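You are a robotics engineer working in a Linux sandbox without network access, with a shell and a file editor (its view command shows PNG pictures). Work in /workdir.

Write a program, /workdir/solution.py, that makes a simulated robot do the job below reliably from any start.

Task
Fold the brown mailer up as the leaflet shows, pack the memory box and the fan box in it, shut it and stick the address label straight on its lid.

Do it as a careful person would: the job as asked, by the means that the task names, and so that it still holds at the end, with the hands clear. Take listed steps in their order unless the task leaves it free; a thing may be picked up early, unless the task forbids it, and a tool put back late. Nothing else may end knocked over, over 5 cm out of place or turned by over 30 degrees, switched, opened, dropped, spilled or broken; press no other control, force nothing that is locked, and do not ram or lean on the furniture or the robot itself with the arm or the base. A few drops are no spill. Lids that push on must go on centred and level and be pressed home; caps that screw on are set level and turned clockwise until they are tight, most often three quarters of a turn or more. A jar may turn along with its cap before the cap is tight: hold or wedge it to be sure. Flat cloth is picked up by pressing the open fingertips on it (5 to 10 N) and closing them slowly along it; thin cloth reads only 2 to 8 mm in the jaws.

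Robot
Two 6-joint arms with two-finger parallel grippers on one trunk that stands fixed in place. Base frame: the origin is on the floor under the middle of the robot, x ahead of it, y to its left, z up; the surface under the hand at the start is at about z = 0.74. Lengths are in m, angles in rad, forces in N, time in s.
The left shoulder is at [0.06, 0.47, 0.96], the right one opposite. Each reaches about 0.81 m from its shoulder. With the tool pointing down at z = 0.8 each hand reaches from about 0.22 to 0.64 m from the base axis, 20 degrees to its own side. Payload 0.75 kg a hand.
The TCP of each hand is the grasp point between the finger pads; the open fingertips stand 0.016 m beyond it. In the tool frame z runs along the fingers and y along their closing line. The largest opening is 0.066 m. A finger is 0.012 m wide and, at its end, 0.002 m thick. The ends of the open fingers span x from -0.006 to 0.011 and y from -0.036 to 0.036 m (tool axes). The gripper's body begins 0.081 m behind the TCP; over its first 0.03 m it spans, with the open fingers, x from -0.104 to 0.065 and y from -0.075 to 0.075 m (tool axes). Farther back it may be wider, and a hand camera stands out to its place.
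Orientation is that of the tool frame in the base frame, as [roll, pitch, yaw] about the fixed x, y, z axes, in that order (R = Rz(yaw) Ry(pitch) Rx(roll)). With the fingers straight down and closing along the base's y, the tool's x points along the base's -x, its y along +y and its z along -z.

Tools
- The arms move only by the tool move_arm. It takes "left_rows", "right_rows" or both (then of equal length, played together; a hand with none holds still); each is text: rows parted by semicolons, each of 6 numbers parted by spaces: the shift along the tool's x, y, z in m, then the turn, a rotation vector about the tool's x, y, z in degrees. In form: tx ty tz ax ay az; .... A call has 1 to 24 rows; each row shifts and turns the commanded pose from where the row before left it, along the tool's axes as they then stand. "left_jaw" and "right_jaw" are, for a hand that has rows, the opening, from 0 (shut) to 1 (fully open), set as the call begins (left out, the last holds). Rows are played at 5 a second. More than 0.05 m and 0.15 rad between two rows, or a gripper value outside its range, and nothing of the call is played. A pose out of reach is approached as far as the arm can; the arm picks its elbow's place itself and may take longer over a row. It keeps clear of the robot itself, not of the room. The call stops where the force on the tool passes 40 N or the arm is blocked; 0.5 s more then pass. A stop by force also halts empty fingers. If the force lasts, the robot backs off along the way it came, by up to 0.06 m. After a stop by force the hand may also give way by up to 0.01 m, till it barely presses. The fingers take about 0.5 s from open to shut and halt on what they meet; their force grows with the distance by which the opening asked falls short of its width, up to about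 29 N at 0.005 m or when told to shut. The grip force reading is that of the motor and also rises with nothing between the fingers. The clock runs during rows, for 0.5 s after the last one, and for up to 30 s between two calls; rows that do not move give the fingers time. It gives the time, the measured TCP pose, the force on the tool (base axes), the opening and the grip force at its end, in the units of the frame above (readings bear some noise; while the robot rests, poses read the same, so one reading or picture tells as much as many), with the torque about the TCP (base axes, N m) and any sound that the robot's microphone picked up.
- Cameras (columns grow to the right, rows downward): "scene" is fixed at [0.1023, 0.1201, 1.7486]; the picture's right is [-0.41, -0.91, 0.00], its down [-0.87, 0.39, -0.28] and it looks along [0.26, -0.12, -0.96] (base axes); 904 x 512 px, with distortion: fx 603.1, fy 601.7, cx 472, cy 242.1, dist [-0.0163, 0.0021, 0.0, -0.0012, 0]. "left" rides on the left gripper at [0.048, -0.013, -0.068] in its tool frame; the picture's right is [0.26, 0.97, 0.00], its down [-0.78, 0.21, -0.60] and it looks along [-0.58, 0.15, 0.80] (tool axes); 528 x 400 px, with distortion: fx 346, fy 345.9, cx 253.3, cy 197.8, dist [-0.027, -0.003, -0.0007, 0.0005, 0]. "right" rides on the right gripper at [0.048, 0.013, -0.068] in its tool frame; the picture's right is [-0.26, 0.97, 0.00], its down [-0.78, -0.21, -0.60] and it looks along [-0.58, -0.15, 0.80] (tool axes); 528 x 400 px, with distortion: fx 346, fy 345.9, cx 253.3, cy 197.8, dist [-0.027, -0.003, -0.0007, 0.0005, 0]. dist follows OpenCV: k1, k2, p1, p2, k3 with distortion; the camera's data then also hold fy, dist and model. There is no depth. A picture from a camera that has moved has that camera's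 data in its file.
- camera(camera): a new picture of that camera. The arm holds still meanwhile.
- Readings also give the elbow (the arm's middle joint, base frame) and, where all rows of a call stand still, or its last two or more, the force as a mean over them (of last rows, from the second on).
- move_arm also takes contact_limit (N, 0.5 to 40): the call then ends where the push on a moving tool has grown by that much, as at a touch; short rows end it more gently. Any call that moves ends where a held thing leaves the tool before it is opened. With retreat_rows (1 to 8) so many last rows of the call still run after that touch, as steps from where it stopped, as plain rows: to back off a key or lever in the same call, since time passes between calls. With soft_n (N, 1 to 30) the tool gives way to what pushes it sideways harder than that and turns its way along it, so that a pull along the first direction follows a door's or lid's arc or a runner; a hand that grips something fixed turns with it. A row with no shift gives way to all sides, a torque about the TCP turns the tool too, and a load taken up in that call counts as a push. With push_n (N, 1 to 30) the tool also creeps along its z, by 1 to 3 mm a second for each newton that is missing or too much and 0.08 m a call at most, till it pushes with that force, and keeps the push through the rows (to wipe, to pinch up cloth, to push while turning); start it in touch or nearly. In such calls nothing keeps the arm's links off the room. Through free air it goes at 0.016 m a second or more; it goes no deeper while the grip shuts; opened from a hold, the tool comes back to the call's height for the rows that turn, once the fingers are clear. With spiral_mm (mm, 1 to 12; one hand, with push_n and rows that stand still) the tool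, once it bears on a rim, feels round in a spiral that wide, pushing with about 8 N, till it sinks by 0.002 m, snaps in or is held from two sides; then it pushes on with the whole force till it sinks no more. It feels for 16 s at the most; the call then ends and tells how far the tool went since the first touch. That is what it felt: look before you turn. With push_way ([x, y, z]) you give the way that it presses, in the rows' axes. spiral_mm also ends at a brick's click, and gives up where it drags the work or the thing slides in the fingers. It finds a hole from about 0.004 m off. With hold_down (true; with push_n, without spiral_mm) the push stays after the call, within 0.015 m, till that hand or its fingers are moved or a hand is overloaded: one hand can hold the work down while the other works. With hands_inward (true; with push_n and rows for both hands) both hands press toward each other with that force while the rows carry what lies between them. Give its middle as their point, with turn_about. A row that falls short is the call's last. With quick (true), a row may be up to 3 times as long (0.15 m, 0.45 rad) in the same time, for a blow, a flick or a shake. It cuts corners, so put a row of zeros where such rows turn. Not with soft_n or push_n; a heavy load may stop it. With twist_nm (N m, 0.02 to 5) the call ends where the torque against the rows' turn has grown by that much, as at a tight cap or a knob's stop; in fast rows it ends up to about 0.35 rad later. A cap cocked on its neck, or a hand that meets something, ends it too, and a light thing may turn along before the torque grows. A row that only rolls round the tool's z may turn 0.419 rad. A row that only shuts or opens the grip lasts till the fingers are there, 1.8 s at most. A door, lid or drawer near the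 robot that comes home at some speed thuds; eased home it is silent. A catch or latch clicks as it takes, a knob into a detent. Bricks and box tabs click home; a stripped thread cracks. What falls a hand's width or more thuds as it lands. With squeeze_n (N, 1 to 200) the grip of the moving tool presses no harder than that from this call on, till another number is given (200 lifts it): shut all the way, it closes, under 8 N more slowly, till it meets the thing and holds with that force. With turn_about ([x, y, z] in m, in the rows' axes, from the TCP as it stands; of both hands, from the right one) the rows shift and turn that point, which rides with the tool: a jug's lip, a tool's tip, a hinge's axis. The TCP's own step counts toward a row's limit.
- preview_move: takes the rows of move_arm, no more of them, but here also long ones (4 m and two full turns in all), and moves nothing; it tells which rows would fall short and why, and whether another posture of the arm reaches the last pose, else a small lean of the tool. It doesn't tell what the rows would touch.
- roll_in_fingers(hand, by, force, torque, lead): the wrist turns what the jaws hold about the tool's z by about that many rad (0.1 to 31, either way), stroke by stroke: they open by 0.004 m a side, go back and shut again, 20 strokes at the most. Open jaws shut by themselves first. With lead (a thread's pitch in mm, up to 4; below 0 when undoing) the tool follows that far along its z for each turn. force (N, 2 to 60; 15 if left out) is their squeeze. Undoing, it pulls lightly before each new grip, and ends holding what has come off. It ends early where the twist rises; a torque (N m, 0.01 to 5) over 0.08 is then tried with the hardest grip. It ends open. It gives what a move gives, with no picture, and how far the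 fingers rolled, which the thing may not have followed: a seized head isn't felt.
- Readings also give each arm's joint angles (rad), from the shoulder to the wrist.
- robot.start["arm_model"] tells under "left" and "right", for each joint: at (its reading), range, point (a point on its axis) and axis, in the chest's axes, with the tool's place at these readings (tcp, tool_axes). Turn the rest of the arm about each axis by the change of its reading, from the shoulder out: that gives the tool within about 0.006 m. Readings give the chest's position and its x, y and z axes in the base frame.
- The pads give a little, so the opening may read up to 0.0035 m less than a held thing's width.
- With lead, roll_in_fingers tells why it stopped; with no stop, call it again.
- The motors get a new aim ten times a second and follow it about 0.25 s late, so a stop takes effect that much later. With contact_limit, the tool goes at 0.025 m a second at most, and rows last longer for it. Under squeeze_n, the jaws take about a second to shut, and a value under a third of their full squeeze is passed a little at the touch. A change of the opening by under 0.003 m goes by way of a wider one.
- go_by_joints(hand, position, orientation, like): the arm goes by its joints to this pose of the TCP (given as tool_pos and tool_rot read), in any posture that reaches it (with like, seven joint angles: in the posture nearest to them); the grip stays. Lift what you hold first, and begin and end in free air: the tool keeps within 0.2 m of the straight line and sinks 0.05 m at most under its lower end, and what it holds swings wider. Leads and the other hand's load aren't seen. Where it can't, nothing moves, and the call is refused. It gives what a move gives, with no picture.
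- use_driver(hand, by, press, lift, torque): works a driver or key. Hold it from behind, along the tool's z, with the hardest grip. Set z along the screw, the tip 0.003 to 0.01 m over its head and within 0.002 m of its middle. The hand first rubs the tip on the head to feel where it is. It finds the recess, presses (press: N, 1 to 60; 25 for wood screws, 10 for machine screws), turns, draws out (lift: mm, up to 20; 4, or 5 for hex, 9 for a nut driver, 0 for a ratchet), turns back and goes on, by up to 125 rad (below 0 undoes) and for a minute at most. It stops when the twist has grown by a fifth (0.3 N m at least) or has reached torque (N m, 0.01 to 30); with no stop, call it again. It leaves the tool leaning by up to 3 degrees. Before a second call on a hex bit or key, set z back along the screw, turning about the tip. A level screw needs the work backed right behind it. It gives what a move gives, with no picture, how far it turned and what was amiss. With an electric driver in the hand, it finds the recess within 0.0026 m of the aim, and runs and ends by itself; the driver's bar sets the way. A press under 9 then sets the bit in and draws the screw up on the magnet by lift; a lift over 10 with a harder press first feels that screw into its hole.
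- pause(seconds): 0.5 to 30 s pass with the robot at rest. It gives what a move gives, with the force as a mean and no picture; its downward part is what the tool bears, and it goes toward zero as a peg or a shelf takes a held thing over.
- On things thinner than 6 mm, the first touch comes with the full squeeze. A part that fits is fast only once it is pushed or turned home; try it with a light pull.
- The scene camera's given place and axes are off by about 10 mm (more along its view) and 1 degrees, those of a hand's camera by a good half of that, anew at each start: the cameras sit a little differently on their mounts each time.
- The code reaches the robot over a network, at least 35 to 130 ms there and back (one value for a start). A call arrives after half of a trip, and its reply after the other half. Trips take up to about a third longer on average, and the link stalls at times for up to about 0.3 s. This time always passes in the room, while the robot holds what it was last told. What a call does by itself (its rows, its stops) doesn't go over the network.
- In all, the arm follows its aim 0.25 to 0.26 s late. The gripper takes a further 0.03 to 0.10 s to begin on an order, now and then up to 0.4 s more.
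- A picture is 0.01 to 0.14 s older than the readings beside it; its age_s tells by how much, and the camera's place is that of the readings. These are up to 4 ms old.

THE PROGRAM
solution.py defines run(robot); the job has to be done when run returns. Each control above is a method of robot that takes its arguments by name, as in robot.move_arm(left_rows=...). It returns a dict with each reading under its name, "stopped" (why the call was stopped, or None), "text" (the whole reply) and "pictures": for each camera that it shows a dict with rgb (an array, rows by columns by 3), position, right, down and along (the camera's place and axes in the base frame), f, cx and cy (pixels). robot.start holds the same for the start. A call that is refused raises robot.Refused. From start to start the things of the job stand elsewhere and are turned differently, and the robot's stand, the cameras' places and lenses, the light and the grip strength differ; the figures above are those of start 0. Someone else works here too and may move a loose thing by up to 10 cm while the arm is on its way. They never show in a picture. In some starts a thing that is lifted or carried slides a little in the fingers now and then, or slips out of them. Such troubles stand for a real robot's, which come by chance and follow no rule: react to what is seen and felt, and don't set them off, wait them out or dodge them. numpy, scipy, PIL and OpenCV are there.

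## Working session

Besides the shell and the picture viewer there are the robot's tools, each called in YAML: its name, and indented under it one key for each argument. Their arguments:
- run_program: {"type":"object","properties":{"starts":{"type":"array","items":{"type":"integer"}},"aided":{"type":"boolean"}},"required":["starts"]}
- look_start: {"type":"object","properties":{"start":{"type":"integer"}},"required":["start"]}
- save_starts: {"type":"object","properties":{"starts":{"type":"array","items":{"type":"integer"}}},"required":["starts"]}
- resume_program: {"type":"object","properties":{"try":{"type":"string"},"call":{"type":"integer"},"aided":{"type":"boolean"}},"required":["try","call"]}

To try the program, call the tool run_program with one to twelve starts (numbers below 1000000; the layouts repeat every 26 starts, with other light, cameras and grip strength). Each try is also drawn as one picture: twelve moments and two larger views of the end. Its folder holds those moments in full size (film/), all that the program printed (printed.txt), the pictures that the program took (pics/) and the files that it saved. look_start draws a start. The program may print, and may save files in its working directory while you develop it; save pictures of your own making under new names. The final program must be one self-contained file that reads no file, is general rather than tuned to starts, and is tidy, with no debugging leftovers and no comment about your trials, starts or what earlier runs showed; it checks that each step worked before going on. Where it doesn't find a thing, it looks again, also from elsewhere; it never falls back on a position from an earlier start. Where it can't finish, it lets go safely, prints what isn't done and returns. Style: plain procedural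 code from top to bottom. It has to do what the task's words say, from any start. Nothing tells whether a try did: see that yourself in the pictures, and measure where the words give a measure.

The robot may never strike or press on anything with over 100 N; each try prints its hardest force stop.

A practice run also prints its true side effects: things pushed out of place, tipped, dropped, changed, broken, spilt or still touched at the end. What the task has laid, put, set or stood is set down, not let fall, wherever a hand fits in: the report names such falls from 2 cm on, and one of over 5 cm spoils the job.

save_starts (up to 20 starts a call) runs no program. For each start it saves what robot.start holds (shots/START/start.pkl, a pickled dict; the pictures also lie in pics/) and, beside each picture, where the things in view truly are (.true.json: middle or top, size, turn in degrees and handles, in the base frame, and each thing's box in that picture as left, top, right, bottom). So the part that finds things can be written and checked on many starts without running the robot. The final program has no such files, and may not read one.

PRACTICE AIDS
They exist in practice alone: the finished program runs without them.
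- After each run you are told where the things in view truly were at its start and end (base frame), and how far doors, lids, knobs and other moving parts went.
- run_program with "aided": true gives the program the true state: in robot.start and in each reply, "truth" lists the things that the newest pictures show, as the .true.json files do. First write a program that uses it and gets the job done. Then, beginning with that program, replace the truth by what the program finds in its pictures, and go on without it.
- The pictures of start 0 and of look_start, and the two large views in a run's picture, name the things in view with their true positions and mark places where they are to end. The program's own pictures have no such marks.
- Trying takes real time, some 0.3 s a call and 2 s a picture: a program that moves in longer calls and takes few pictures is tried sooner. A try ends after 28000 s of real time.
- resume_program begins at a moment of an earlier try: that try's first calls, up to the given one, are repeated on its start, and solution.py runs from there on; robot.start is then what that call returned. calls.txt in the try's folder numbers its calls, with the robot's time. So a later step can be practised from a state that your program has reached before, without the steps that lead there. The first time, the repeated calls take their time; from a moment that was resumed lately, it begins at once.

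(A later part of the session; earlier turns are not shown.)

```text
truly, at the start (base frame, m): brown mailer middle [0.418, 0.257, 0.741], turned -78.0 degrees; memory box middle [0.375, -0.024, 0.748], turned -9.0 degrees; brown mailer inside top [0.422, 0.257, 0.743], turned -78.0 degrees; fan box middle [0.352, -0.138, 0.751], turned 154.0 degrees; address label middle [0.38, -0.269, 0.815], turned -83.0 degrees; brown mailer back wall middle [0.507, 0.275, 0.741], turned to -0.0 degrees (shut 90.0, open 0.0); brown mailer left back ear middle [0.482, 0.387, 0.741], turned to 0.0 degrees (shut 90.0, open 0.0); brown mailer left outer wall middle [0.392, 0.381, 0.741], turned to -0.0 degrees (shut 90.0, open 0.0); brown mailer left wall top middle [0.385, 0.418, 0.741], turned to 0.0 degrees (shut 90.0, open 0.0); brown mailer lid middle [0.594, 0.293, 0.741], turned to -0.0 degrees (shut 90.0, open 0.0); brown mailer left lid wing middle [0.572, 0.398, 0.741], turned to 0.0 degrees (shut 90.0, open 0.0); brown mailer front wall middle [0.33, 0.238, 0.741], turned to 0.0 degrees (shut 90.0, open 0.0); brown mailer left front ear middle [0.308, 0.351, 0.741], turned to -0.0 degrees (shut 90.0, open 0.0); brown mailer left inner wall middle [0.377, 0.454, 0.741], turned to 0.0 degrees (shut 90.0, open 0.0); brown mailer right back ear middle [0.529, 0.162, 0.741], turned to 0.0 degrees (shut 90.0, open 0.0); brown mailer right outer wall middle [0.444, 0.132, 0.741], turned to -0.0 degrees (shut 90.0, open 0.0)
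truly, at the end (base frame, m): address label middle [0.398, 0.139, 0.809], turned -75.0 degrees; label feeder middle [0.405, -0.266, 0.777], turned -83.0 degrees; brown mailer left wall top middle [0.363, 0.247, 0.809], turned to 92.3 degrees (shut 90.0, open 0.0); brown mailer left outer wall middle [0.362, 0.25, 0.776], turned to 89.6 degrees (shut 90.0, open 0.0); brown mailer left inner wall middle [0.364, 0.243, 0.776], turned to 87.1 degrees (shut 90.0, open 0.0); brown mailer left lid wing middle [0.367, 0.237, 0.782], turned to 94.5 degrees (shut 90.0, open 0.0); brown mailer lid middle [0.386, 0.16, 0.807], turned to 91.3 degrees (shut 90.0, open 0.0); mailer leaflet middle [0.617, -0.139, 0.873], turned -96.0 degrees; brown mailer back wall middle [0.44, 0.174, 0.776], turned to 91.1 degrees (shut 90.0, open 0.0); brown mailer tuck flap middle [0.334, 0.146, 0.774], turned to 88.2 degrees (shut 90.0, open 0.0); brown mailer front wall middle [0.329, 0.144, 0.775], turned to 85.3 degrees (shut 90.0, open 0.0)
truly, parts that move: brown mailer back wall turns from 90 (shut) to 0 (open) degrees: -0 at the start, -0.1 to 153 on the way, 91.1 at the end; brown mailer left back ear turns from 90 (shut) to 0 (open) degrees: 0 at the start, -47.2 to 146 on the way, 89.5 at the end; brown mailer left outer wall turns from 90 (shut) to 0 (open) degrees: -0 at the start, -1 to 90.4 on the way, 89.6 at the end; brown mailer left wall top turns from 90 (shut) to 0 (open) degrees: 0 at the start, -0.8 to 97.8 on the way, 92.3 at the end; brown mailer lid turns from 90 (shut) to 0 (open) degrees: -0 at the start, -5 to 91.4 on the way, 91.3 at the end; brown mailer left lid wing turns from 90 (shut) to 0 (open) degrees: 0 at the start, -0.7 to 159.1 on the way, 94.5 at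 the end; brown mailer front wall turns from 90 (shut) to 0 (open) degrees: 0 at the start, 0 to 145.7 on the way, 85.3 at the end; brown mailer left front ear turns from 90 (shut) to 0 (open) degrees: -0 at the start, -20.9 to 141.7 on the way, 89.5 at the end

start 200: the program ran to its end; ended at 1600 s after 793 calls; force stops 0; side effects: none; picture: runs/077_start200/film.png
truly, at the start (base frame, m): brown mailer middle [0.399, 0.343, 0.741], turned -84.0 degrees; memory box middle [0.37, 0.027, 0.748], turned -4.0 degrees; brown mailer inside top [0.403, 0.343, 0.743], turned -84.0 degrees; fan box middle [0.372, -0.126, 0.751], turned 169.0 degrees; address label middle [0.315, -0.264, 0.815], turned -89.0 degrees; brown mailer right front ear middle [0.322, 0.219, 0.741], turned to -0.0 degrees (shut 90.0, open 0.0); brown mailer right outer wall middle [0.412, 0.216, 0.741], turned to -0.0 degrees (shut 90.0, open 0.0); brown mailer right wall top middle [0.416, 0.179, 0.741], turned to 0.0 degrees (shut 90.0, open 0.0); brown mailer front wall middle [0.31, 0.334, 0.741], turned to 0.0 degrees (shut 90.0, open 0.0); brown mailer right inner wall middle [0.42, 0.142, 0.741], turned to 0.0 degrees (shut 90.0, open 0.0); brown mailer right back ear middle [0.5, 0.237, 0.741], turned to 0.0 degrees (shut 90.0, open 0.0); brown mailer back wall middle [0.49, 0.352, 0.741], turned to -0.0 degrees (shut 90.0, open 0.0); brown mailer left front ear middle [0.299, 0.448, 0.741], turned to -0.0 degrees (shut 90.0, open 0.0); brown mailer left outer wall middle [0.387, 0.47, 0.741], turned to -0.0 degrees (shut 90.0, open 0.0); label feeder middle [0.341, -0.264, 0.777], turned -89.0 degrees; mailer leaflet middle [0.566, -0.133, 0.873],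 turned -91.0 degrees
truly, at the end (base frame, m): address label middle [0.395, 0.139, 0.809], turned -73.0 degrees; label feeder middle [0.341, -0.264, 0.777], turned -89.0 degrees; brown mailer left wall top middle [0.366, 0.248, 0.809], turned to 92.5 degrees (shut 90.0, open 0.0); brown mailer left outer wall middle [0.365, 0.251, 0.776], turned to 89.6 degrees (shut 90.0, open 0.0); brown mailer left back ear middle [0.397, 0.257, 0.775], turned to 89.5 degrees (shut 90.0, open 0.0); brown mailer left inner wall middle [0.367, 0.244, 0.776], turned to 86.9 degrees (shut 90.0, open 0.0); brown mailer left lid wing middle [0.373, 0.24, 0.782], turned to 93.8 degrees (shut 90.0, open 0.0); mailer leaflet middle [0.566, -0.133, 0.873], turned -91.0 degrees; brown mailer lid middle [0.394, 0.162, 0.807], turned to 93.9 degrees (shut 90.0, open 0.0); brown mailer back wall middle [0.446, 0.177, 0.776], turned to 88.5 degrees (shut 90.0, open 0.0); brown mailer tuck flap middle [0.341, 0.147, 0.774], turned to 85.3 degrees (shut 90.0, open 0.0); brown mailer front wall middle [0.334, 0.145, 0.775], turned to 85.2 degrees (shut 90.0, open 0.0)
truly, parts that move: brown mailer right front ear turns from 90 (shut) to 0 (open) degrees: -0 at the start, -23.5 to 149.1 on the way, 89.5 at the end; brown mailer right outer wall turns from 90 (shut) to 0 (open) degrees: -0 at the start, -6 to 90.4 on the way, 89.6 at the end; brown mailer right wall top turns from 90 (shut) to 0 (open) degrees: 0 at the start, -0.4 to 96.7 on the way, 94.4 at the end; brown mailer front wall turns from 90 (shut) to 0 (open) degrees: 0 at the start, 0 to 146.6 on the way, 85.2 at the end; brown mailer right inner wall turns from 90 (shut) to 0 (open) degrees: 0 at the start, 0 to 110.9 on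 the way, 85 at the end; brown mailer right back ear turns from 90 (shut) to 0 (open) degrees: 0 at the start, -33.5 to 139.6 on the way, 89.5 at the end; brown mailer back wall turns from 90 (shut) to 0 (open) degrees: -0 at the start, -0.1 to 149.6 on the way, 88.5 at the end; brown mailer left front ear turns from 90 (shut) to 0 (open) degrees: -0 at the start, -23.5 to 142.4 on the way, 89.5 at the end

start 201: the program ran to its end; ended at 1588 s after 797 calls; force stops 0; side effects: none; picture: runs/077_start201/film.png
truly, at the start (base frame, m): brown mailer middle [0.434, 0.33, 0.741], turned -93.0 degrees; memory box middle [0.386, 0.031, 0.748], turned 16.0 degrees; brown mailer inside top [0.438, 0.33, 0.743], turned -93.0 degrees; fan box middle [0.453, -0.097, 0.751], turned 169.0 degrees; address label middle [0.394, -0.217, 0.815], turned -85.0 degrees; brown mailer front wall middle [0.344, 0.334, 0.741], turned to 0.0 degrees (shut 90.0, open 0.0); label feeder middle [0.42, -0.215, 0.777], turned -85.0 degrees; brown mailer back wall middle [0.525, 0.326, 0.741], turned to -0.0 degrees (shut 90.0, open 0.0); brown mailer right outer wall middle [0.428, 0.202, 0.741], turned to -0.0 degrees (shut 90.0, open 0.0); brown mailer right front ear middle [0.34, 0.219, 0.741], turned to -0.0 degrees (shut 90.0, open 0.0); brown mailer left outer wall middle [0.44, 0.457, 0.741], turned to -0.0 degrees (shut 90.0, open 0.0); brown mailer left front ear middle [0.35, 0.449, 0.741], turned to -0.0 degrees (shut 90.0, open 0.0); brown mailer right back ear middle [0.518, 0.211, 0.741], turned to 0.0 degrees (shut 90.0, open 0.0); brown mailer right wall top middle [0.427, 0.165, 0.741], turned to 0.0 degrees (shut 90.0, open 0.0); brown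 mailer left back ear middle [0.529, 0.441, 0.741], turned to 0.0 degrees (shut 90.0, open 0.0); brown mailer left wall top middle [0.442, 0.494, 0.741], turned to 0.0 degrees (shut 90.0, open 0.0)
truly, at the end (base frame, m): address label middle [0.384, 0.145, 0.809], turned -74.0 degrees; label feeder middle [0.42, -0.215, 0.777], turned -85.0 degrees; brown mailer left wall top middle [0.358, 0.253, 0.809], turned to 91.6 degrees (shut 90.0, open 0.0); brown mailer left outer wall middle [0.357, 0.256, 0.776], turned to 89.6 degrees (shut 90.0, open 0.0); brown mailer left inner wall middle [0.359, 0.249, 0.776], turned to 87.8 degrees (shut 90.0, open 0.0); brown mailer left lid wing middle [0.362, 0.243, 0.782], turned to 94.9 degrees (shut 90.0, open 0.0); brown mailer left front ear middle [0.325, 0.244, 0.776], turned to 89.5 degrees (shut 90.0, open 0.0); brown mailer lid middle [0.382, 0.166, 0.807], turned to 91.3 degrees (shut 90.0, open 0.0); brown mailer back wall middle [0.436, 0.18, 0.776], turned to 91.1 degrees (shut 90.0, open 0.0); brown mailer tuck flap middle [0.33, 0.152, 0.774], turned to 88.2 degrees (shut 90.0, open 0.0); brown mailer front wall middle [0.324, 0.15, 0.775], turned to 85.1 degrees (shut 90.0, open 0.0); mailer leaflet middle [0.636, -0.063, 0.873], turned -89.0 degrees
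truly, parts that move: brown mailer front wall turns from 90 (shut) to 0 (open) degrees: 0 at the start, 0 to 145.1 on the way, 85.1 at the end; brown mailer back wall turns from 90 (shut) to 0 (open) degrees: -0 at the start, -0.1 to 150.4 on the way, 91.1 at the end; brown mailer right outer wall turns from 90 (shut) to 0 (open) degrees: -0 at the start, -0.8 to 90.4 on the way, 89.6 at the end; brown mailer right front ear turns from 90 (shut) to 0 (open) degrees: -0 at the start, -19.5 to 150 on the way, 89.5 at the end; brown mailer left outer wall turns from 90 (shut) to 0 (open) degrees: -0 at the start, -0.4 to 90.4 on the way, 89.6 at the end; brown mailer left front ear turns from 90 (shut) to 0 (open) degrees: -0 at the start, -19.5 to 140.3 on the way, 89.5 at the end; brown mailer right back ear turns from 90 (shut) to 0 (open) degrees: 0 at the start, -21.8 to 142.5 on the way, 89.5 at the end; brown mailer right wall top turns from 90 (shut) to 0 (open) degrees: 0 at the start, -0.5 to 97.1 on the way, 93.8 at the end
Trying again: the fan box is not where it was

start 202: the program ran to its end; ended at 1262 s after 617 calls; force stops 7, the hardest at 42 N; side effects: none; picture: runs/077_start202/film.png
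truly, at the start (base frame, m): brown mailer middle [0.356, 0.236, 0.741], turned -77.0 degrees; memory box middle [0.28, -0.25, 0.748], turned -92.0 degrees; brown mailer inside top [0.36, 0.237, 0.743], turned -77.0 degrees; fan box middle [0.374, -0.142, 0.751], turned 2.0 degrees; address label middle [0.374, -0.315, 0.815], turned -100.0 degrees; label feeder middle [0.399, -0.32, 0.777], turned -100.0 degrees; mailer leaflet middle [0.594, -0.195, 0.873], turned -89.0 degrees; brown mailer right front ear middle [0.296, 0.104, 0.741], turned to -0.0 degrees (shut 90.0, open 0.0); brown mailer right outer wall middle [0.386, 0.112, 0.741], turned to -0.0 degrees (shut 90.0, open 0.0); brown mailer right wall top middle [0.394, 0.076, 0.741], turned to 0.0 degrees (shut 90.0, open 0.0); brown mailer right inner wall middle [0.403, 0.04, 0.741], turned to 0.0 degrees (shut 90.0, open 0.0); brown mailer front wall middle [0.269, 0.215, 0.741], turned to 0.0 degrees (shut 90.0, open 0.0); brown mailer right back ear middle [0.47, 0.144, 0.741], turned to 0.0 degrees (shut 90.0, open 0.0); brown mailer back wall middle [0.445, 0.257, 0.741], turned to -0.0 degrees (shut 90.0, open 0.0); brown mailer left front ear middle [0.243, 0.328, 0.741], turned to -0.0 degrees (shut 90.0, open 0.0); brown mailer right lid wing middle [0.556, 0.173, 0.741], turned to 0.0 degrees (shut 90.0, open 0.0)
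truly, at the end (base frame, m): brown mailer middle [0.42, 0.256, 0.741], turned -121.0 degrees; memory box middle [0.28, -0.25, 0.748], turned -92.0 degrees; brown mailer inside top [0.424, 0.254, 0.743], turned -121.0 degrees; fan box middle [0.374, -0.142, 0.751], turned 2.0 degrees; address label middle [0.374, -0.315, 0.815], turned -100.0 degrees; label feeder middle [0.399, -0.32, 0.777], turned -100.0 degrees; brown mailer left inner wall middle [0.475, 0.346, 0.815], turned to 54.6 degrees (shut 90.0, open 0.0); brown mailer left front ear middle [0.439, 0.354, 0.776], turned to 82.3 degrees (shut 90.0, open 0.0); brown mailer left outer wall middle [0.48, 0.355, 0.768], turned to 50.3 degrees (shut 90.0, open 0.0); brown mailer front wall middle [0.369, 0.287, 0.775], turned to 84.9 degrees (shut 90.0, open 0.0); brown mailer left lid wing middle [0.543, 0.308, 0.862], turned to 0.7 degrees (shut 90.0, open 0.0); brown mailer left back ear middle [0.501, 0.316, 0.778], turned to 83.1 degrees (shut 90.0, open 0.0); brown mailer tuck flap middle [0.501, 0.208, 0.946], turned to 0.1 degrees (shut 90.0, open 0.0); mailer leaflet middle [0.594, -0.195, 0.873], turned -89.0 degrees; brown mailer lid middle [0.487, 0.216, 0.862], turned to -0.1 degrees (shut 90.0, open 0.0); brown mailer back wall middle [0.474, 0.224, 0.775], turned to 79.7 degrees (shut 90.0, open 0.0)
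truly, parts that move: brown mailer right front ear turns from 90 (shut) to 0 (open) degrees: -0 at the start, -19 to -0 on the way, -6.4 at the end; brown mailer right outer wall turns from 90 (shut) to 0 (open) degrees: -0 at the start, -12 to 1.5 on the way, 0 at the end; brown mailer right wall top turns from 90 (shut) to 0 (open) degrees: 0 at the start, -0.4 to 3.7 on the way, 0.1 at the end; brown mailer right inner wall turns from 90 (shut) to 0 (open) degrees: 0 at the start, 0 to 5.7 on the way, -0 at the end; brown mailer front wall turns from 90 (shut) to 0 (open) degrees: 0 at the start, 0 to 145 on the way, 84.9 at the end; brown mailer right back ear turns from 90 (shut) to 0 (open) degrees: 0 at the start, -11.3 to 0.5 on the way, -0.6 at the end; brown mailer back wall turns from 90 (shut) to 0 (open) degrees: -0 at the start, -0.1 to 141.6 on the way, 79.7 at the end; brown mailer left front ear turns from 90 (shut) to 0 (open) degrees: -0 at the start, -19 to 138.1 on the way, 82.3 at the end
Trying again: stopped in row 8 (left hand): the force on the tool passed its limit at 41 N (the readings are from after the stop); the commanded pose is now the measured one
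Trying again: stopped in row 7 (left hand): the force on the tool passed its limit at 40 N (the readings are from after the stop); the commanded pose is now the measured one
Trying again: stopped in row 8 (left hand): the force on the tool passed its limit at 42 N (the readings are from after the stop); the commanded pose is now the measured one
Trying again: stopped in row 8 (left hand): the force on the tool passed its limit at 40 N (the readings are from after the stop); the commanded pose is now the measured one
Trying again: stopped in row 7 (left hand): the force on the tool passed its limit at 41 N (the readings are from after the stop); the commanded pose is now the measured one
Trying again: stopped in row 8 (left hand): the force on the tool passed its limit at 40 N (the readings are from after the stop); the commanded pose is now the measured one
Trying again: stopped in row 9 (left hand): the force on the tool passed its limit at 40 N (the readings are from after the stop); the commanded pose is now the measured one
Stopped: it did not work in several tries. Not done: fold the left side; fold the right ears; fold the right side; fold the right wing; pack the boxes; shut the lid; bring the mailer to the label; stick the label on; make sure that the lid is down and the label straight.

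start 203: the program ran to its end; ended at 1525 s after 775 calls; force stops 1, the hardest at 40 N; side effects: none; picture: runs/077_start203/film.png
truly, at the start (base frame, m): brown mailer middle [0.353, 0.404, 0.741], turned -97.0 degrees; memory box middle [0.347, 0.097, 0.748], turned -171.0 degrees; brown mailer inside top [0.357, 0.404, 0.743], turned -97.0 degrees; fan box middle [0.327, -0.018, 0.751], turned -156.0 degrees; address label middle [0.342, -0.154, 0.815], turned -78.0 degrees; label feeder middle [0.367, -0.148, 0.777], turned -78.0 degrees; brown mailer back wall middle [0.443, 0.393, 0.741], turned to -0.0 degrees (shut 90.0, open 0.0); brown mailer left outer wall middle [0.369, 0.531, 0.741], turned to -0.0 degrees (shut 90.0, open 0.0); brown mailer left back ear middle [0.456, 0.507, 0.741], turned to 0.0 degrees (shut 90.0, open 0.0); brown mailer right inner wall middle [0.327, 0.204, 0.741], turned to 0.0 degrees (shut 90.0, open 0.0); brown mailer front wall middle [0.264, 0.416, 0.741], turned to 0.0 degrees (shut 90.0, open 0.0); brown mailer left wall top middle [0.374, 0.568, 0.741], turned to 0.0 degrees (shut 90.0, open 0.0); brown mailer left front ear middle [0.279, 0.53, 0.741], turned to -0.0 degrees (shut 90.0, open 0.0); brown mailer right back ear middle [0.427, 0.279, 0.741], turned to 0.0 degrees (shut 90.0, open 0.0); brown mailer lid middle [0.531, 0.381, 0.741], turned to -0.0 degrees (shut 90.0, open 0.0); brown mailer right outer wall middle [0.337, 0.278, 0.741], turned to -0.0 degrees (shut 90.0, open 0.0)
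truly, at the end (base frame, m): brown mailer middle [0.389, 0.169, 0.741], turned -73.0 degrees; address label middle [0.396, 0.149, 0.809], turned -73.0 degrees; label feeder middle [0.367, -0.148, 0.777], turned -78.0 degrees; brown mailer left wall top middle [0.362, 0.255, 0.809], turned to 93.0 degrees (shut 90.0, open 0.0); brown mailer left outer wall middle [0.361, 0.259, 0.776], turned to 89.6 degrees (shut 90.0, open 0.0); brown mailer left back ear middle [0.393, 0.265, 0.775], turned to 89.5 degrees (shut 90.0, open 0.0); brown mailer left inner wall middle [0.363, 0.252, 0.776], turned to 86.4 degrees (shut 90.0, open 0.0); brown mailer left lid wing middle [0.37, 0.247, 0.782], turned to 95.0 degrees (shut 90.0, open 0.0); brown mailer lid middle [0.393, 0.171, 0.807], turned to 94.9 degrees (shut 90.0, open 0.0); brown mailer back wall middle [0.444, 0.187, 0.776], turned to 87.5 degrees (shut 90.0, open 0.0); brown mailer tuck flap middle [0.339, 0.154, 0.774], turned to 84.2 degrees (shut 90.0, open 0.0); brown mailer front wall middle [0.332, 0.151, 0.775], turned to 85.2 degrees (shut 90.0, open 0.0)
truly, parts that move: brown mailer back wall turns from 90 (shut) to 0 (open) degrees: -0 at the start, -0.1 to 150.5 on the way, 87.5 at the end; brown mailer left outer wall turns from 90 (shut) to 0 (open) degrees: -0 at the start, -0.6 to 90.4 on the way, 89.6 at the end; brown mailer left back ear turns from 90 (shut) to 0 (open) degrees: 0 at the start, -37.3 to 145.6 on the way, 89.5 at the end; brown mailer right inner wall turns from 90 (shut) to 0 (open) degrees: 0 at the start, 0 to 110.6 on the way, 84.7 at the end; brown mailer front wall turns from 90 (shut) to 0 (open) degrees: 0 at the start, 0 to 146.6 on the way, 85.2 at the end; brown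 mailer left wall top turns from 90 (shut) to 0 (open) degrees: 0 at the start, -1.1 to 98.6 on the way, 93 at the end; brown mailer left front ear turns from 90 (shut) to 0 (open) degrees: -0 at the start, -23.2 to 141.1 on the way, 89.5 at the end; brown mailer right back ear turns from 90 (shut) to 0 (open) degrees: 0 at the start, -37.3 to 141.2 on the way, 89.5 at the end
Trying again: stopped in row 1 (right hand): the force on the tool passed its limit at 40 N (the readings are from after the stop); the commanded pose is now the measured one

start 204: the program ran to its end; ended at 1604 s after 798 calls; force stops 0; side effects: none; picture: runs/077_start204/film.png
truly, at the start (base frame, m): brown mailer middle [0.404, 0.285, 0.741], turned -58.0 degrees; memory box middle [0.356, -0.013, 0.748], turned -111.0 degrees; fan box middle [0.316, -0.151, 0.751], turned -1.0 degrees; address label middle [0.386, -0.273, 0.815], turned -93.0 degrees; brown mailer back wall middle [0.481, 0.333, 0.741], turned to -0.0 degrees (shut 90.0, open 0.0); brown mailer right back ear middle [0.541, 0.234, 0.741], turned to 0.0 degrees (shut 90.0, open 0.0); brown mailer lid middle [0.557, 0.38, 0.741], turned to -0.0 degrees (shut 90.0, open 0.0); brown mailer left back ear middle [0.419, 0.43, 0.741], turned to 0.0 degrees (shut 90.0, open 0.0); brown mailer right outer wall middle [0.472, 0.177, 0.741], turned to -0.0 degrees (shut 90.0, open 0.0); brown mailer left outer wall middle [0.337, 0.393, 0.741], turned to -0.0 degrees (shut 90.0, open 0.0); brown mailer right lid wing middle [0.613, 0.289, 0.741], turned to 0.0 degrees (shut 90.0, open 0.0); brown mailer front wall middle [0.328, 0.238, 0.741], turned to 0.0 degrees (shut 90.0, open 0.0);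 brown mailer left lid wing middle [0.5, 0.471, 0.741], turned to 0.0 degrees (shut 90.0, open 0.0); brown mailer right wall top middle [0.491, 0.145, 0.741], turned to 0.0 degrees (shut 90.0, open 0.0); brown mailer left wall top middle [0.317, 0.425, 0.741], turned to 0.0 degrees (shut 90.0, open 0.0); brown mailer right front ear middle [0.389, 0.14, 0.741], turned to -0.0 degrees (shut 90.0, open 0.0)
truly, at the end (base frame, m): address label middle [0.386, 0.147, 0.808], turned -78.0 degrees; label feeder middle [0.412, -0.274, 0.777], turned -93.0 degrees; brown mailer left wall top middle [0.361, 0.259, 0.809], turned to 93.0 degrees (shut 90.0, open 0.0); brown mailer left outer wall middle [0.36, 0.262, 0.776], turned to 89.6 degrees (shut 90.0, open 0.0); brown mailer left back ear middle [0.394, 0.266, 0.776], turned to 89.5 degrees (shut 90.0, open 0.0); brown mailer left front ear middle [0.328, 0.251, 0.776], turned to 89.5 degrees (shut 90.0, open 0.0); brown mailer left inner wall middle [0.362, 0.255, 0.776], turned to 86.4 degrees (shut 90.0, open 0.0); brown mailer left lid wing middle [0.371, 0.251, 0.782], turned to 93.6 degrees (shut 90.0, open 0.0); brown mailer lid middle [0.388, 0.172, 0.807], turned to 96.6 degrees (shut 90.0, open 0.0); mailer leaflet middle [0.628, -0.145, 0.873], turned -95.0 degrees; brown mailer back wall middle [0.439, 0.184, 0.776], turned to 85.8 degrees (shut 90.0, open 0.0); brown mailer tuck flap middle [0.332, 0.159, 0.774], turned to 82.3 degrees (shut 90.0, open 0.0); brown mailer front wall middle [0.324, 0.157, 0.775], turned to 85.2 degrees (shut 90.0, open 0.0)
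truly, parts that move: brown mailer back wall turns from 90 (shut) to 0 (open) degrees: -0 at the start, -0.1 to 150.2 on the way, 85.8 at the end; brown mailer right back ear turns from 90 (shut) to 0 (open) degrees: 0 at the start, -36.2 to 144.3 on the way, 89.5 at the end; brown mailer lid turns from 90 (shut) to 0 (open) degrees: -0 at the start, -12.7 to 96.7 on the way, 96.6 at the end; brown mailer left back ear turns from 90 (shut) to 0 (open) degrees: 0 at the start, -36.2 to 142.4 on the way, 89.5 at the end; brown mailer right outer wall turns from 90 (shut) to 0 (open) degrees: -0 at the start, -6.4 to 90.4 on the way, 89.6 at the end; brown mailer left outer wall turns from 90 (shut) to 0 (open) degrees: -0 at the start, -1.2 to 90.4 on the way, 89.6 at the end; brown mailer right lid wing turns from 90 (shut) to 0 (open) degrees: 0 at the start, 0 to 160.8 on the way, 95.4 at the end; brown mailer front wall turns from 90 (shut) to 0 (open) degrees: 0 at the start, 0 to 145.3 on the way, 85.2 at the end

start 206: the program ran to its end; ended at 1605 s after 804 calls; force stops 0; side effects: none; picture: runs/077_start206/film.png
truly, at the start (base frame, m): brown mailer middle [0.417, 0.27, 0.741], turned -67.0 degrees; memory box middle [0.383, -0.01, 0.748], turned 140.0 degrees; brown mailer inside top [0.42, 0.271, 0.743], turned -67.0 degrees; fan box middle [0.524, -0.045, 0.751], turned 158.0 degrees; address label middle [0.417, -0.18, 0.815], turned -87.0 degrees; label feeder middle [0.443, -0.178, 0.777], turned -87.0 degrees; brown mailer front wall middle [0.334, 0.234, 0.741], turned to 0.0 degrees (shut 90.0, open 0.0); brown mailer right front ear middle [0.381, 0.129, 0.741], turned to -0.0 degrees (shut 90.0, open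 0.0); brown mailer left front ear middle [0.289, 0.34, 0.741], turned to -0.0 degrees (shut 90.0, open 0.0); brown mailer right inner wall middle [0.497, 0.085, 0.741], turned to 0.0 degrees (shut 90.0, open 0.0); brown mailer right wall top middle [0.482, 0.118, 0.741], turned to 0.0 degrees (shut 90.0, open 0.0); brown mailer left outer wall middle [0.366, 0.387, 0.741], turned to -0.0 degrees (shut 90.0, open 0.0); brown mailer right outer wall middle [0.468, 0.153, 0.741], turned to -0.0 degrees (shut 90.0, open 0.0); brown mailer back wall middle [0.5, 0.306, 0.741], turned to -0.0 degrees (shut 90.0, open 0.0); brown mailer left wall top middle [0.351, 0.421, 0.741], turned to 0.0 degrees (shut 90.0, open 0.0); brown mailer left back ear middle [0.453, 0.411, 0.741], turned to 0.0 degrees (shut 90.0, open 0.0)
truly, at the end (base frame, m): brown mailer middle [0.373, 0.167, 0.741], turned -74.0 degrees; address label middle [0.381, 0.146, 0.809], turned -73.0 degrees; label feeder middle [0.443, -0.178, 0.777], turned -87.0 degrees; brown mailer left wall top middle [0.348, 0.253, 0.809], turned to 90.4 degrees (shut 90.0, open 0.0); brown mailer left outer wall middle [0.347, 0.256, 0.776], turned to 89.6 degrees (shut 90.0, open 0.0); brown mailer left inner wall middle [0.349, 0.25, 0.776], turned to 89.0 degrees (shut 90.0, open 0.0); brown mailer left lid wing middle [0.352, 0.244, 0.782], turned to 94.4 degrees (shut 90.0, open 0.0); brown mailer left front ear middle [0.315, 0.244, 0.776], turned to 89.5 degrees (shut 90.0, open 0.0); brown mailer lid middle [0.373, 0.167, 0.807], turned to 91.3 degrees (shut 90.0, open 0.0); brown mailer back wall middle [0.427, 0.182, 0.776], turned to 91.1 degrees (shut 90.0, open 0.0); brown mailer tuck flap middle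 [0.321, 0.152, 0.774], turned to 88.2 degrees (shut 90.0, open 0.0); brown mailer front wall middle [0.316, 0.15, 0.775], turned to 85.1 degrees (shut 90.0, open 0.0)
truly, parts that move: brown mailer front wall turns from 90 (shut) to 0 (open) degrees: 0 at the start, 0 to 147.2 on the way, 85.1 at the end; brown mailer right front ear turns from 90 (shut) to 0 (open) degrees: -0 at the start, -25 to 147.7 on the way, 89.5 at the end; brown mailer left front ear turns from 90 (shut) to 0 (open) degrees: -0 at the start, -25 to 139.6 on the way, 89.5 at the end; brown mailer right inner wall turns from 90 (shut) to 0 (open) degrees: 0 at the start, 0 to 110.7 on the way, 86.3 at the end; brown mailer right wall top turns from 90 (shut) to 0 (open) degrees: 0 at the start, -0.7 to 94.4 on the way, 93.1 at the end; brown mailer left outer wall turns from 90 (shut) to 0 (open) degrees: -0 at the start, -0.4 to 90.4 on the way, 89.6 at the end; brown mailer right outer wall turns from 90 (shut) to 0 (open) degrees: -0 at the start, -6.6 to 90.5 on the way, 89.6 at the end; brown mailer back wall turns from 90 (shut) to 0 (open) degrees: -0 at the start, -0.1 to 141.3 on the way, 91.1 at the end

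start 208: the program ran to its end; ended at 1624 s after 840 calls; force stops 0; side effects: none; picture: runs/077_start208/film.png
truly, at the start (base frame, m): brown mailer middle [0.372, 0.244, 0.741], turned -90.0 degrees; memory box middle [0.349, -0.075, 0.748], turned 179.0 degrees; brown mailer inside top [0.376, 0.244, 0.743], turned -90.0 degrees; fan box middle [0.486, -0.017, 0.751], turned 91.0 degrees; address label middle [0.357, -0.228, 0.815], turned -115.0 degrees; brown mailer right inner wall middle [0.373, 0.042, 0.741], turned to 0.0 degrees (shut 90.0, open 0.0); brown mailer right wall top middle [0.373, 0.079, 0.741], turned to 0.0 degrees (shut 90.0, open 0.0); brown mailer back wall middle [0.463, 0.244, 0.741], turned to -0.0 degrees (shut 90.0, open 0.0); brown mailer left outer wall middle [0.372, 0.371, 0.741], turned to -0.0 degrees (shut 90.0, open 0.0); label feeder middle [0.381, -0.24, 0.777], turned -115.0 degrees; brown mailer left back ear middle [0.461, 0.359, 0.741], turned to 0.0 degrees (shut 90.0, open 0.0); brown mailer right outer wall middle [0.373, 0.116, 0.741], turned to -0.0 degrees (shut 90.0, open 0.0); brown mailer front wall middle [0.282, 0.243, 0.741], turned to 0.0 degrees (shut 90.0, open 0.0); brown mailer left wall top middle [0.372, 0.409, 0.741], turned to 0.0 degrees (shut 90.0, open 0.0); brown mailer left front ear middle [0.283, 0.358, 0.741], turned to -0.0 degrees (shut 90.0, open 0.0); brown mailer right front ear middle [0.283, 0.128, 0.741], turned to -0.0 degrees (shut 90.0, open 0.0)
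truly, at the end (base frame, m): address label middle [0.392, 0.138, 0.809], turned -72.0 degrees; label feeder middle [0.381, -0.24, 0.777], turned -115.0 degrees; brown mailer left wall top middle [0.362, 0.245, 0.809], turned to 92.7 degrees (shut 90.0, open 0.0); brown mailer left outer wall middle [0.361, 0.248, 0.776], turned to 89.6 degrees (shut 90.0, open 0.0); brown mailer left inner wall middle [0.363, 0.241, 0.776], turned to 86.7 degrees (shut 90.0, open 0.0); brown mailer left front ear middle [0.329, 0.235, 0.776], turned to 89.5 degrees (shut 90.0, open 0.0); brown mailer lid middle [0.388, 0.158, 0.807], turned to 91.4 degrees (shut 90.0, open 0.0); brown mailer back wall middle [0.441, 0.175, 0.776], turned to 91.0 degrees (shut 90.0, open 0.0); mailer leaflet middle [0.64, -0.133, 0.873], turned -91.0 degrees; brown mailer tuck flap middle [0.336, 0.143, 0.774], turned to 88.1 degrees (shut 90.0, open 0.0); brown mailer front wall middle [0.331, 0.141, 0.775], turned to 85.2 degrees (shut 90.0, open 0.0)
truly, parts that move: brown mailer right inner wall turns from 90 (shut) to 0 (open) degrees: 0 at the start, 0 to 111.1 on the way, 85.7 at the end; brown mailer right wall top turns from 90 (shut) to 0 (open) degrees: 0 at the start, -0.5 to 97.2 on the way, 93.7 at the end; brown mailer back wall turns from 90 (shut) to 0 (open) degrees: -0 at the start, -0.1 to 151.6 on the way, 91 at the end; brown mailer left outer wall turns from 90 (shut) to 0 (open) degrees: -0 at the start, -0.6 to 90.4 on the way, 89.6 at the end; brown mailer left back ear turns from 90 (shut) to 0 (open) degrees: 0 at the start, -41.6 to 146.6 on the way, 89.5 at the end; brown mailer right outer wall turns from 90 (shut) to 0 (open) degrees: -0 at the start, -7.2 to 90.4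 on the way, 89.6 at the end; brown mailer front wall turns from 90 (shut) to 0 (open) degrees: 0 at the start, 0 to 145.2 on the way, 85.2 at the end; brown mailer left wall top turns from 90 (shut) to 0 (open) degrees: 0 at the start, -0.9 to 97.8 on the way, 92.7 at the end

start 217: the program ran to its end; ended at 1651 s after 814 calls; force stops 0; side effects: none; picture: runs/077_start217/film.png
truly, at the start (base frame, m): brown mailer middle [0.406, 0.35, 0.741], turned -65.0 degrees; memory box middle [0.517, -0.026, 0.748], turned -107.0 degrees; brown mailer inside top [0.41, 0.352, 0.743], turned -65.0 degrees; fan box middle [0.379, 0.068, 0.751], turned -88.0 degrees; address label middle [0.401, -0.208, 0.815], turned -73.0 degrees; brown mailer left outer wall middle [0.352, 0.466, 0.741], turned to -0.0 degrees (shut 90.0, open 0.0); brown mailer left back ear middle [0.438, 0.493, 0.741], turned to 0.0 degrees (shut 90.0, open 0.0); brown mailer left wall top middle [0.336, 0.5, 0.741], turned to 0.0 degrees (shut 90.0, open 0.0); brown mailer back wall middle [0.488, 0.389, 0.741], turned to -0.0 degrees (shut 90.0, open 0.0); brown mailer left front ear middle [0.276, 0.417, 0.741], turned to -0.0 degrees (shut 90.0, open 0.0); brown mailer left inner wall middle [0.32, 0.533, 0.741], turned to 0.0 degrees (shut 90.0, open 0.0); label feeder middle [0.426, -0.201, 0.777], turned -73.0 degrees; brown mailer front wall middle [0.324, 0.312, 0.741], turned to 0.0 degrees (shut 90.0, open 0.0); brown mailer left lid wing middle [0.523, 0.524, 0.741], turned to 0.0 degrees (shut 90.0, open 0.0); brown mailer lid middle [0.568, 0.427, 0.741], turned to -0.0 degrees (shut 90.0, open 0.0); brown mailer right back ear middle [0.536, 0.284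, 0.741], turned to 0.0 degrees (shut 90.0, open 0.0)
truly, at the end (base frame, m): address label middle [0.389, 0.153, 0.809], turned -74.0 degrees; label feeder middle [0.426, -0.201, 0.777], turned -73.0 degrees; brown mailer left wall top middle [0.359, 0.259, 0.809], turned to 91.6 degrees (shut 90.0, open 0.0); brown mailer left outer wall middle [0.358, 0.262, 0.776], turned to 89.6 degrees (shut 90.0, open 0.0); brown mailer left inner wall middle [0.36, 0.255, 0.776], turned to 87.8 degrees (shut 90.0, open 0.0); brown mailer left lid wing middle [0.363, 0.25, 0.782], turned to 93.8 degrees (shut 90.0, open 0.0); brown mailer left front ear middle [0.326, 0.249, 0.776], turned to 89.5 degrees (shut 90.0, open 0.0); brown mailer lid middle [0.384, 0.172, 0.807], turned to 91.3 degrees (shut 90.0, open 0.0); brown mailer back wall middle [0.437, 0.188, 0.776], turned to 91.1 degrees (shut 90.0, open 0.0); brown mailer tuck flap middle [0.332, 0.157, 0.774], turned to 88.2 degrees (shut 90.0, open 0.0); brown mailer front wall middle [0.327, 0.156, 0.775], turned to 85.2 degrees (shut 90.0, open 0.0)
truly, parts that move: brown mailer left outer wall turns from 90 (shut) to 0 (open) degrees: -0 at the start, -1.1 to 90.4 on the way, 89.6 at the end; brown mailer left back ear turns from 90 (shut) to 0 (open) degrees: 0 at the start, -34.2 to 145.7 on the way, 89.5 at the end; brown mailer left wall top turns from 90 (shut) to 0 (open) degrees: 0 at the start, -0.9 to 95 on the way, 91.6 at the end; brown mailer back wall turns from 90 (shut) to 0 (open) degrees: -0 at the start, -0.1 to 149.7 on the way, 91.1 at the end; brown mailer left front ear turns from 90 (shut) to 0 (open) degrees: -0 at the start, -16.7 to 138.5 on the way, 89.5 at the end; brown mailer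 left inner wall turns from 90 (shut) to 0 (open) degrees: 0 at the start, 0 to 109.5 on the way, 87.8 at the end; brown mailer front wall turns from 90 (shut) to 0 (open) degrees: 0 at the start, 0 to 144 on the way, 85.2 at the end; brown mailer left lid wing turns from 90 (shut) to 0 (open) degrees: 0 at the start, -0.1 to 159.9 on the way, 93.8 at the end
```

```bash
cd /workdir; ls runs/077_start197; tail -62 runs/077_start197/calls.txt | cut -c1-150; ls runs/077_start197/pics | tail -40 | grep png
```

```text
calls.txt
film
film.png
pics
printed.txt
solution.py
681 1408.2 s camera
682 1414.3 s move_arm
683 1415.1 s move_arm
684 1417.4 s move_arm
685 1419.2 s move_arm
686 1421.0 s move_arm
687 1423.5 s move_arm
688 1424.9 s move_arm
689 1426.3 s move_arm
690 1428.2 s move_arm
691 1429.0 s move_arm
692 1430.3 s move_arm
693 1431.2 s move_arm
694 1433.7 s move_arm
695 1435.0 s move_arm
696 1436.4 s move_arm
697 1437.7 s move_arm
698 1438.5 s move_arm
699 1441.3 s move_arm
700 1443.5 s move_arm
701 1445.3 s move_arm
702 1447.1 s move_arm
703 1455.7 s pause
704 1457.3 s move_arm
705 1458.1 s move_arm
706 1459.4 s move_arm
707 1461.0 s move_arm
708 1462.6 s go_by_joints
709 1465.2 s move_arm
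710 1466.4 s pause
711 1466.5 s camera
712 1471.2 s move_arm
713 1472.3 s pause
714 1472.4 s camera
715 1476.2 s move_arm
716 1477.3 s pause
717 1477.4 s camera
718 1481.7 s move_arm
719 1482.8 s pause
720 1482.9 s camera
721 1494.0 s move_arm
722 1495.1 s pause
723 1495.2 s camera
724 1500.7 s move_arm
725 1501.8 s pause
726 1501.9 s camera
727 1514.7 s move_arm
728 1515.8 s pause
729 1516.0 s camera
730 1519.0 s move_arm
731 1520.2 s pause
732 1520.3 s camera
733 1530.3 s move_arm
734 1532.4 s move_arm
735 1533.4 s move_arm
736 1535.5 s move_arm
737 1536.3 s go_by_joints
738 1538.4 s move_arm
739 1539.2 s go_by_joints
740 1541.2 s move_arm
741 1542.5 s go_by_joints
742 1544.7 s move_arm
644_left.png
657_left.png
660_left.png
663_left.png
672_left.png
675_left.png
703_left.png
706_left.png
720_left.png
723_left.png
735_left.png
739_left.png
770_left.png
773_left.png
776_left.png
779_left.png
782_left.png
785_left.png
788_left.png
791_left.png
```

View /workdir/runs/077_start197/film.png

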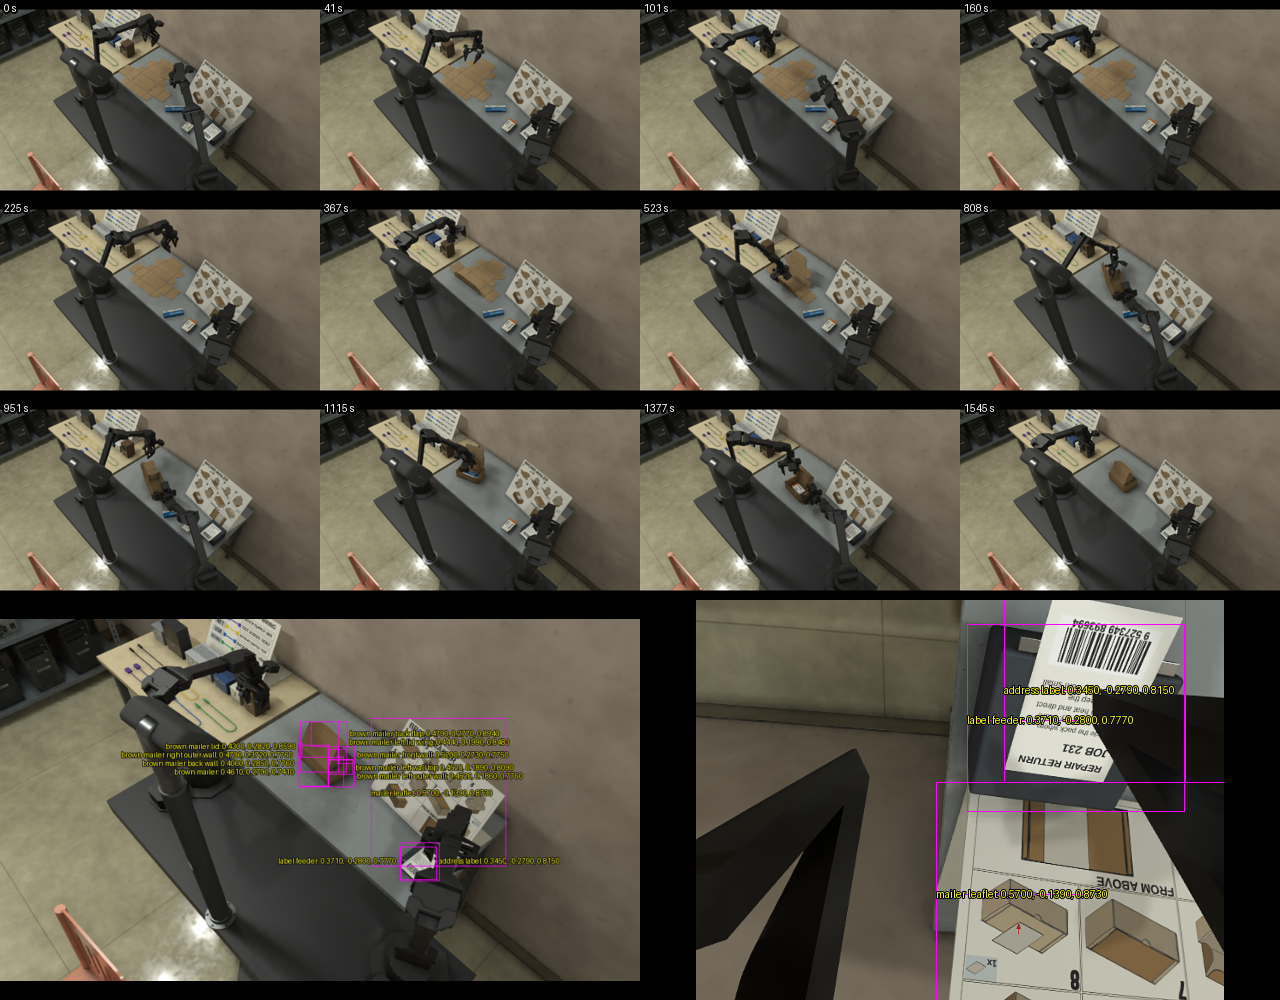

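```bash
cd /workdir; cat dev/mont.py; python3 - <<'E'
import cv2,numpy as np
d='runs/077_start197/pics/'
ims=[cv2.imread(d+'%d_left.png'%n) for n in (720,723,735,739,770,773)]
cv2.imwrite('/tmp/a.png',np.vstack([np.hstack(ims[:3]),np.hstack(ims[3:])]))
E
ls runs/077_start197/film; grep -h -B22 -A3 " down l" runs/076_start188/log.txt | cut -c1-170
```

```text
import sys
from PIL import Image, ImageDraw
# usage: mont.py out cols scale files...
out, cols, sc = sys.argv[1], int(sys.argv[2]), float(sys.argv[3]); fs = sys.argv[4:]
ims = [Image.open(f).convert('RGB') for f in fs]
w = int(max(i.width for i in ims)*sc); h = int(max(i.height for i in ims)*sc)
W = Image.new('RGB', (cols*w, (len(ims)+cols-1)//cols*h))
for k,(f,i) in enumerate(zip(fs,ims)):
    i = i.resize((int(i.width*sc), int(i.height*sc)), Image.LANCZOS).point(lambda v: 255*(v/255)**0.75)
    ImageDraw.Draw(i).text((3,3), f.split('/')[-1], fill=(255,255,0))
    W.paste(i, (k%cols*w, k//cols*h))
W.save(out)
00_0s.png
01_41s.png
02_101s.png
03_160s.png
04_225s.png
05_367s.png
06_523s.png
07_808s.png
08_951s.png
09_1115s.png
10_1377s.png
11_1545s.png
#587 look 0.77 1.0s moved (-0.7,-2.2,0.7) err (-0.3,-0.4,0.4)t0 
  #590 seen fan box 0.86 (436.2,397.8,-70.0) err (0.4,-0.4,0.2) z31 t0
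MARK pack 591 clock 1202 cpu 51 pics 78
#603 look 0.80 0.9s moved (-1.7,-4.5,0.5) err (-0.4,-3.2,-0.3)t0 
  #611 held r(80,-8,73)e(0,1,-5)F(2,-1,22)w59.9 M(0,3,0)t0 rt=95 ri=86
left wing ease 26 -30
  #616 left wing bent l(-99,36,141)e(-1,-1,0)F(-2,5,-4)w2.1 lw=64
  #623 left wing l(-34,57,129)e(3,-5,1)F(0,2,2)w19.0 l=3 lw=163
#634 look 0.83 0.9s moved (-0.7,1.1,1.5) err (-0.4,1.0,0.2)t0 lw=97/96 
tuck ease 10 -45
  #639 tuck bent l(-56,25,176)e(0,-5,2)F(-1,-4,7)w2.0 t=96 lw=96
#650 look 0.79 1.3s moved (1.2,1.5,-1.1) err (-0.1,0.5,0.1)t0 t=56/55 
  #658 held r(87,-11,75)e(0,-2,-4)F(-2,0,19)w60.3 t=55
#664 look 0.85 0.9s moved (0.4,-0.4,0.3) err (-0.7,-0.0,0.4)t0 
  #666 (10,75,33) l(-22,31,181)e(-2,-1,4)F(3,10,1)w50.0 l=13 t=71
  #667 (16,92,36) l(-22,19,165)e(-2,0,4)F(1,9,3)w50.1 l=16 t=88
  #668 (28,104,42) l(-21,-1,143)e(-1,-1,5)F(2,6,3)w50.6 l=30 t=98
  #671 (45,112,42) l(-19,-13,113)e(2,-4,3)F(1,-3,5)w50.8 l=47 t=110
  !! 675 {'stopped': 'stopped in row 1 (left hand): the held thing left the tool; the commanded pose is now the measured one'}
  #677 (55,113,42) l(-20,-14,102)e(2,1,4)F(4,4,0)w50.7 M(2,2,-1)t0 l=54 t=114
  #681 (65,109,42) l(-19,-25,88)e(3,4,6)F(1,2,4)w50.5 M(2,2,-1)t0 l=67 t=105
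  #682 on lid l(-18,-25,93)e(2,4,3)F(-3,-4,3)w50.1 M(3,2,-1)t0 t=98
  #684 down l(-19,-32,74)e(1,3,-1)F(3,1,4)w50.1 M(3,2,-1)t0 l=93 t=86
#695 look 0.84 0.9s moved (1.3,2.5,-1.4) err (-1.3,0.3,-0.0)t0 l=83/94 t=88 lw=90/96 rw=90/96 
MARK shut 696 clock 1415 cpu 58 pics 88
#709 look 0.81 1.0s moved (-0.7,-7.3,-7.4) err (-0.4,0.5,-0.2)t0 t=90/85 lw=90/96 
```

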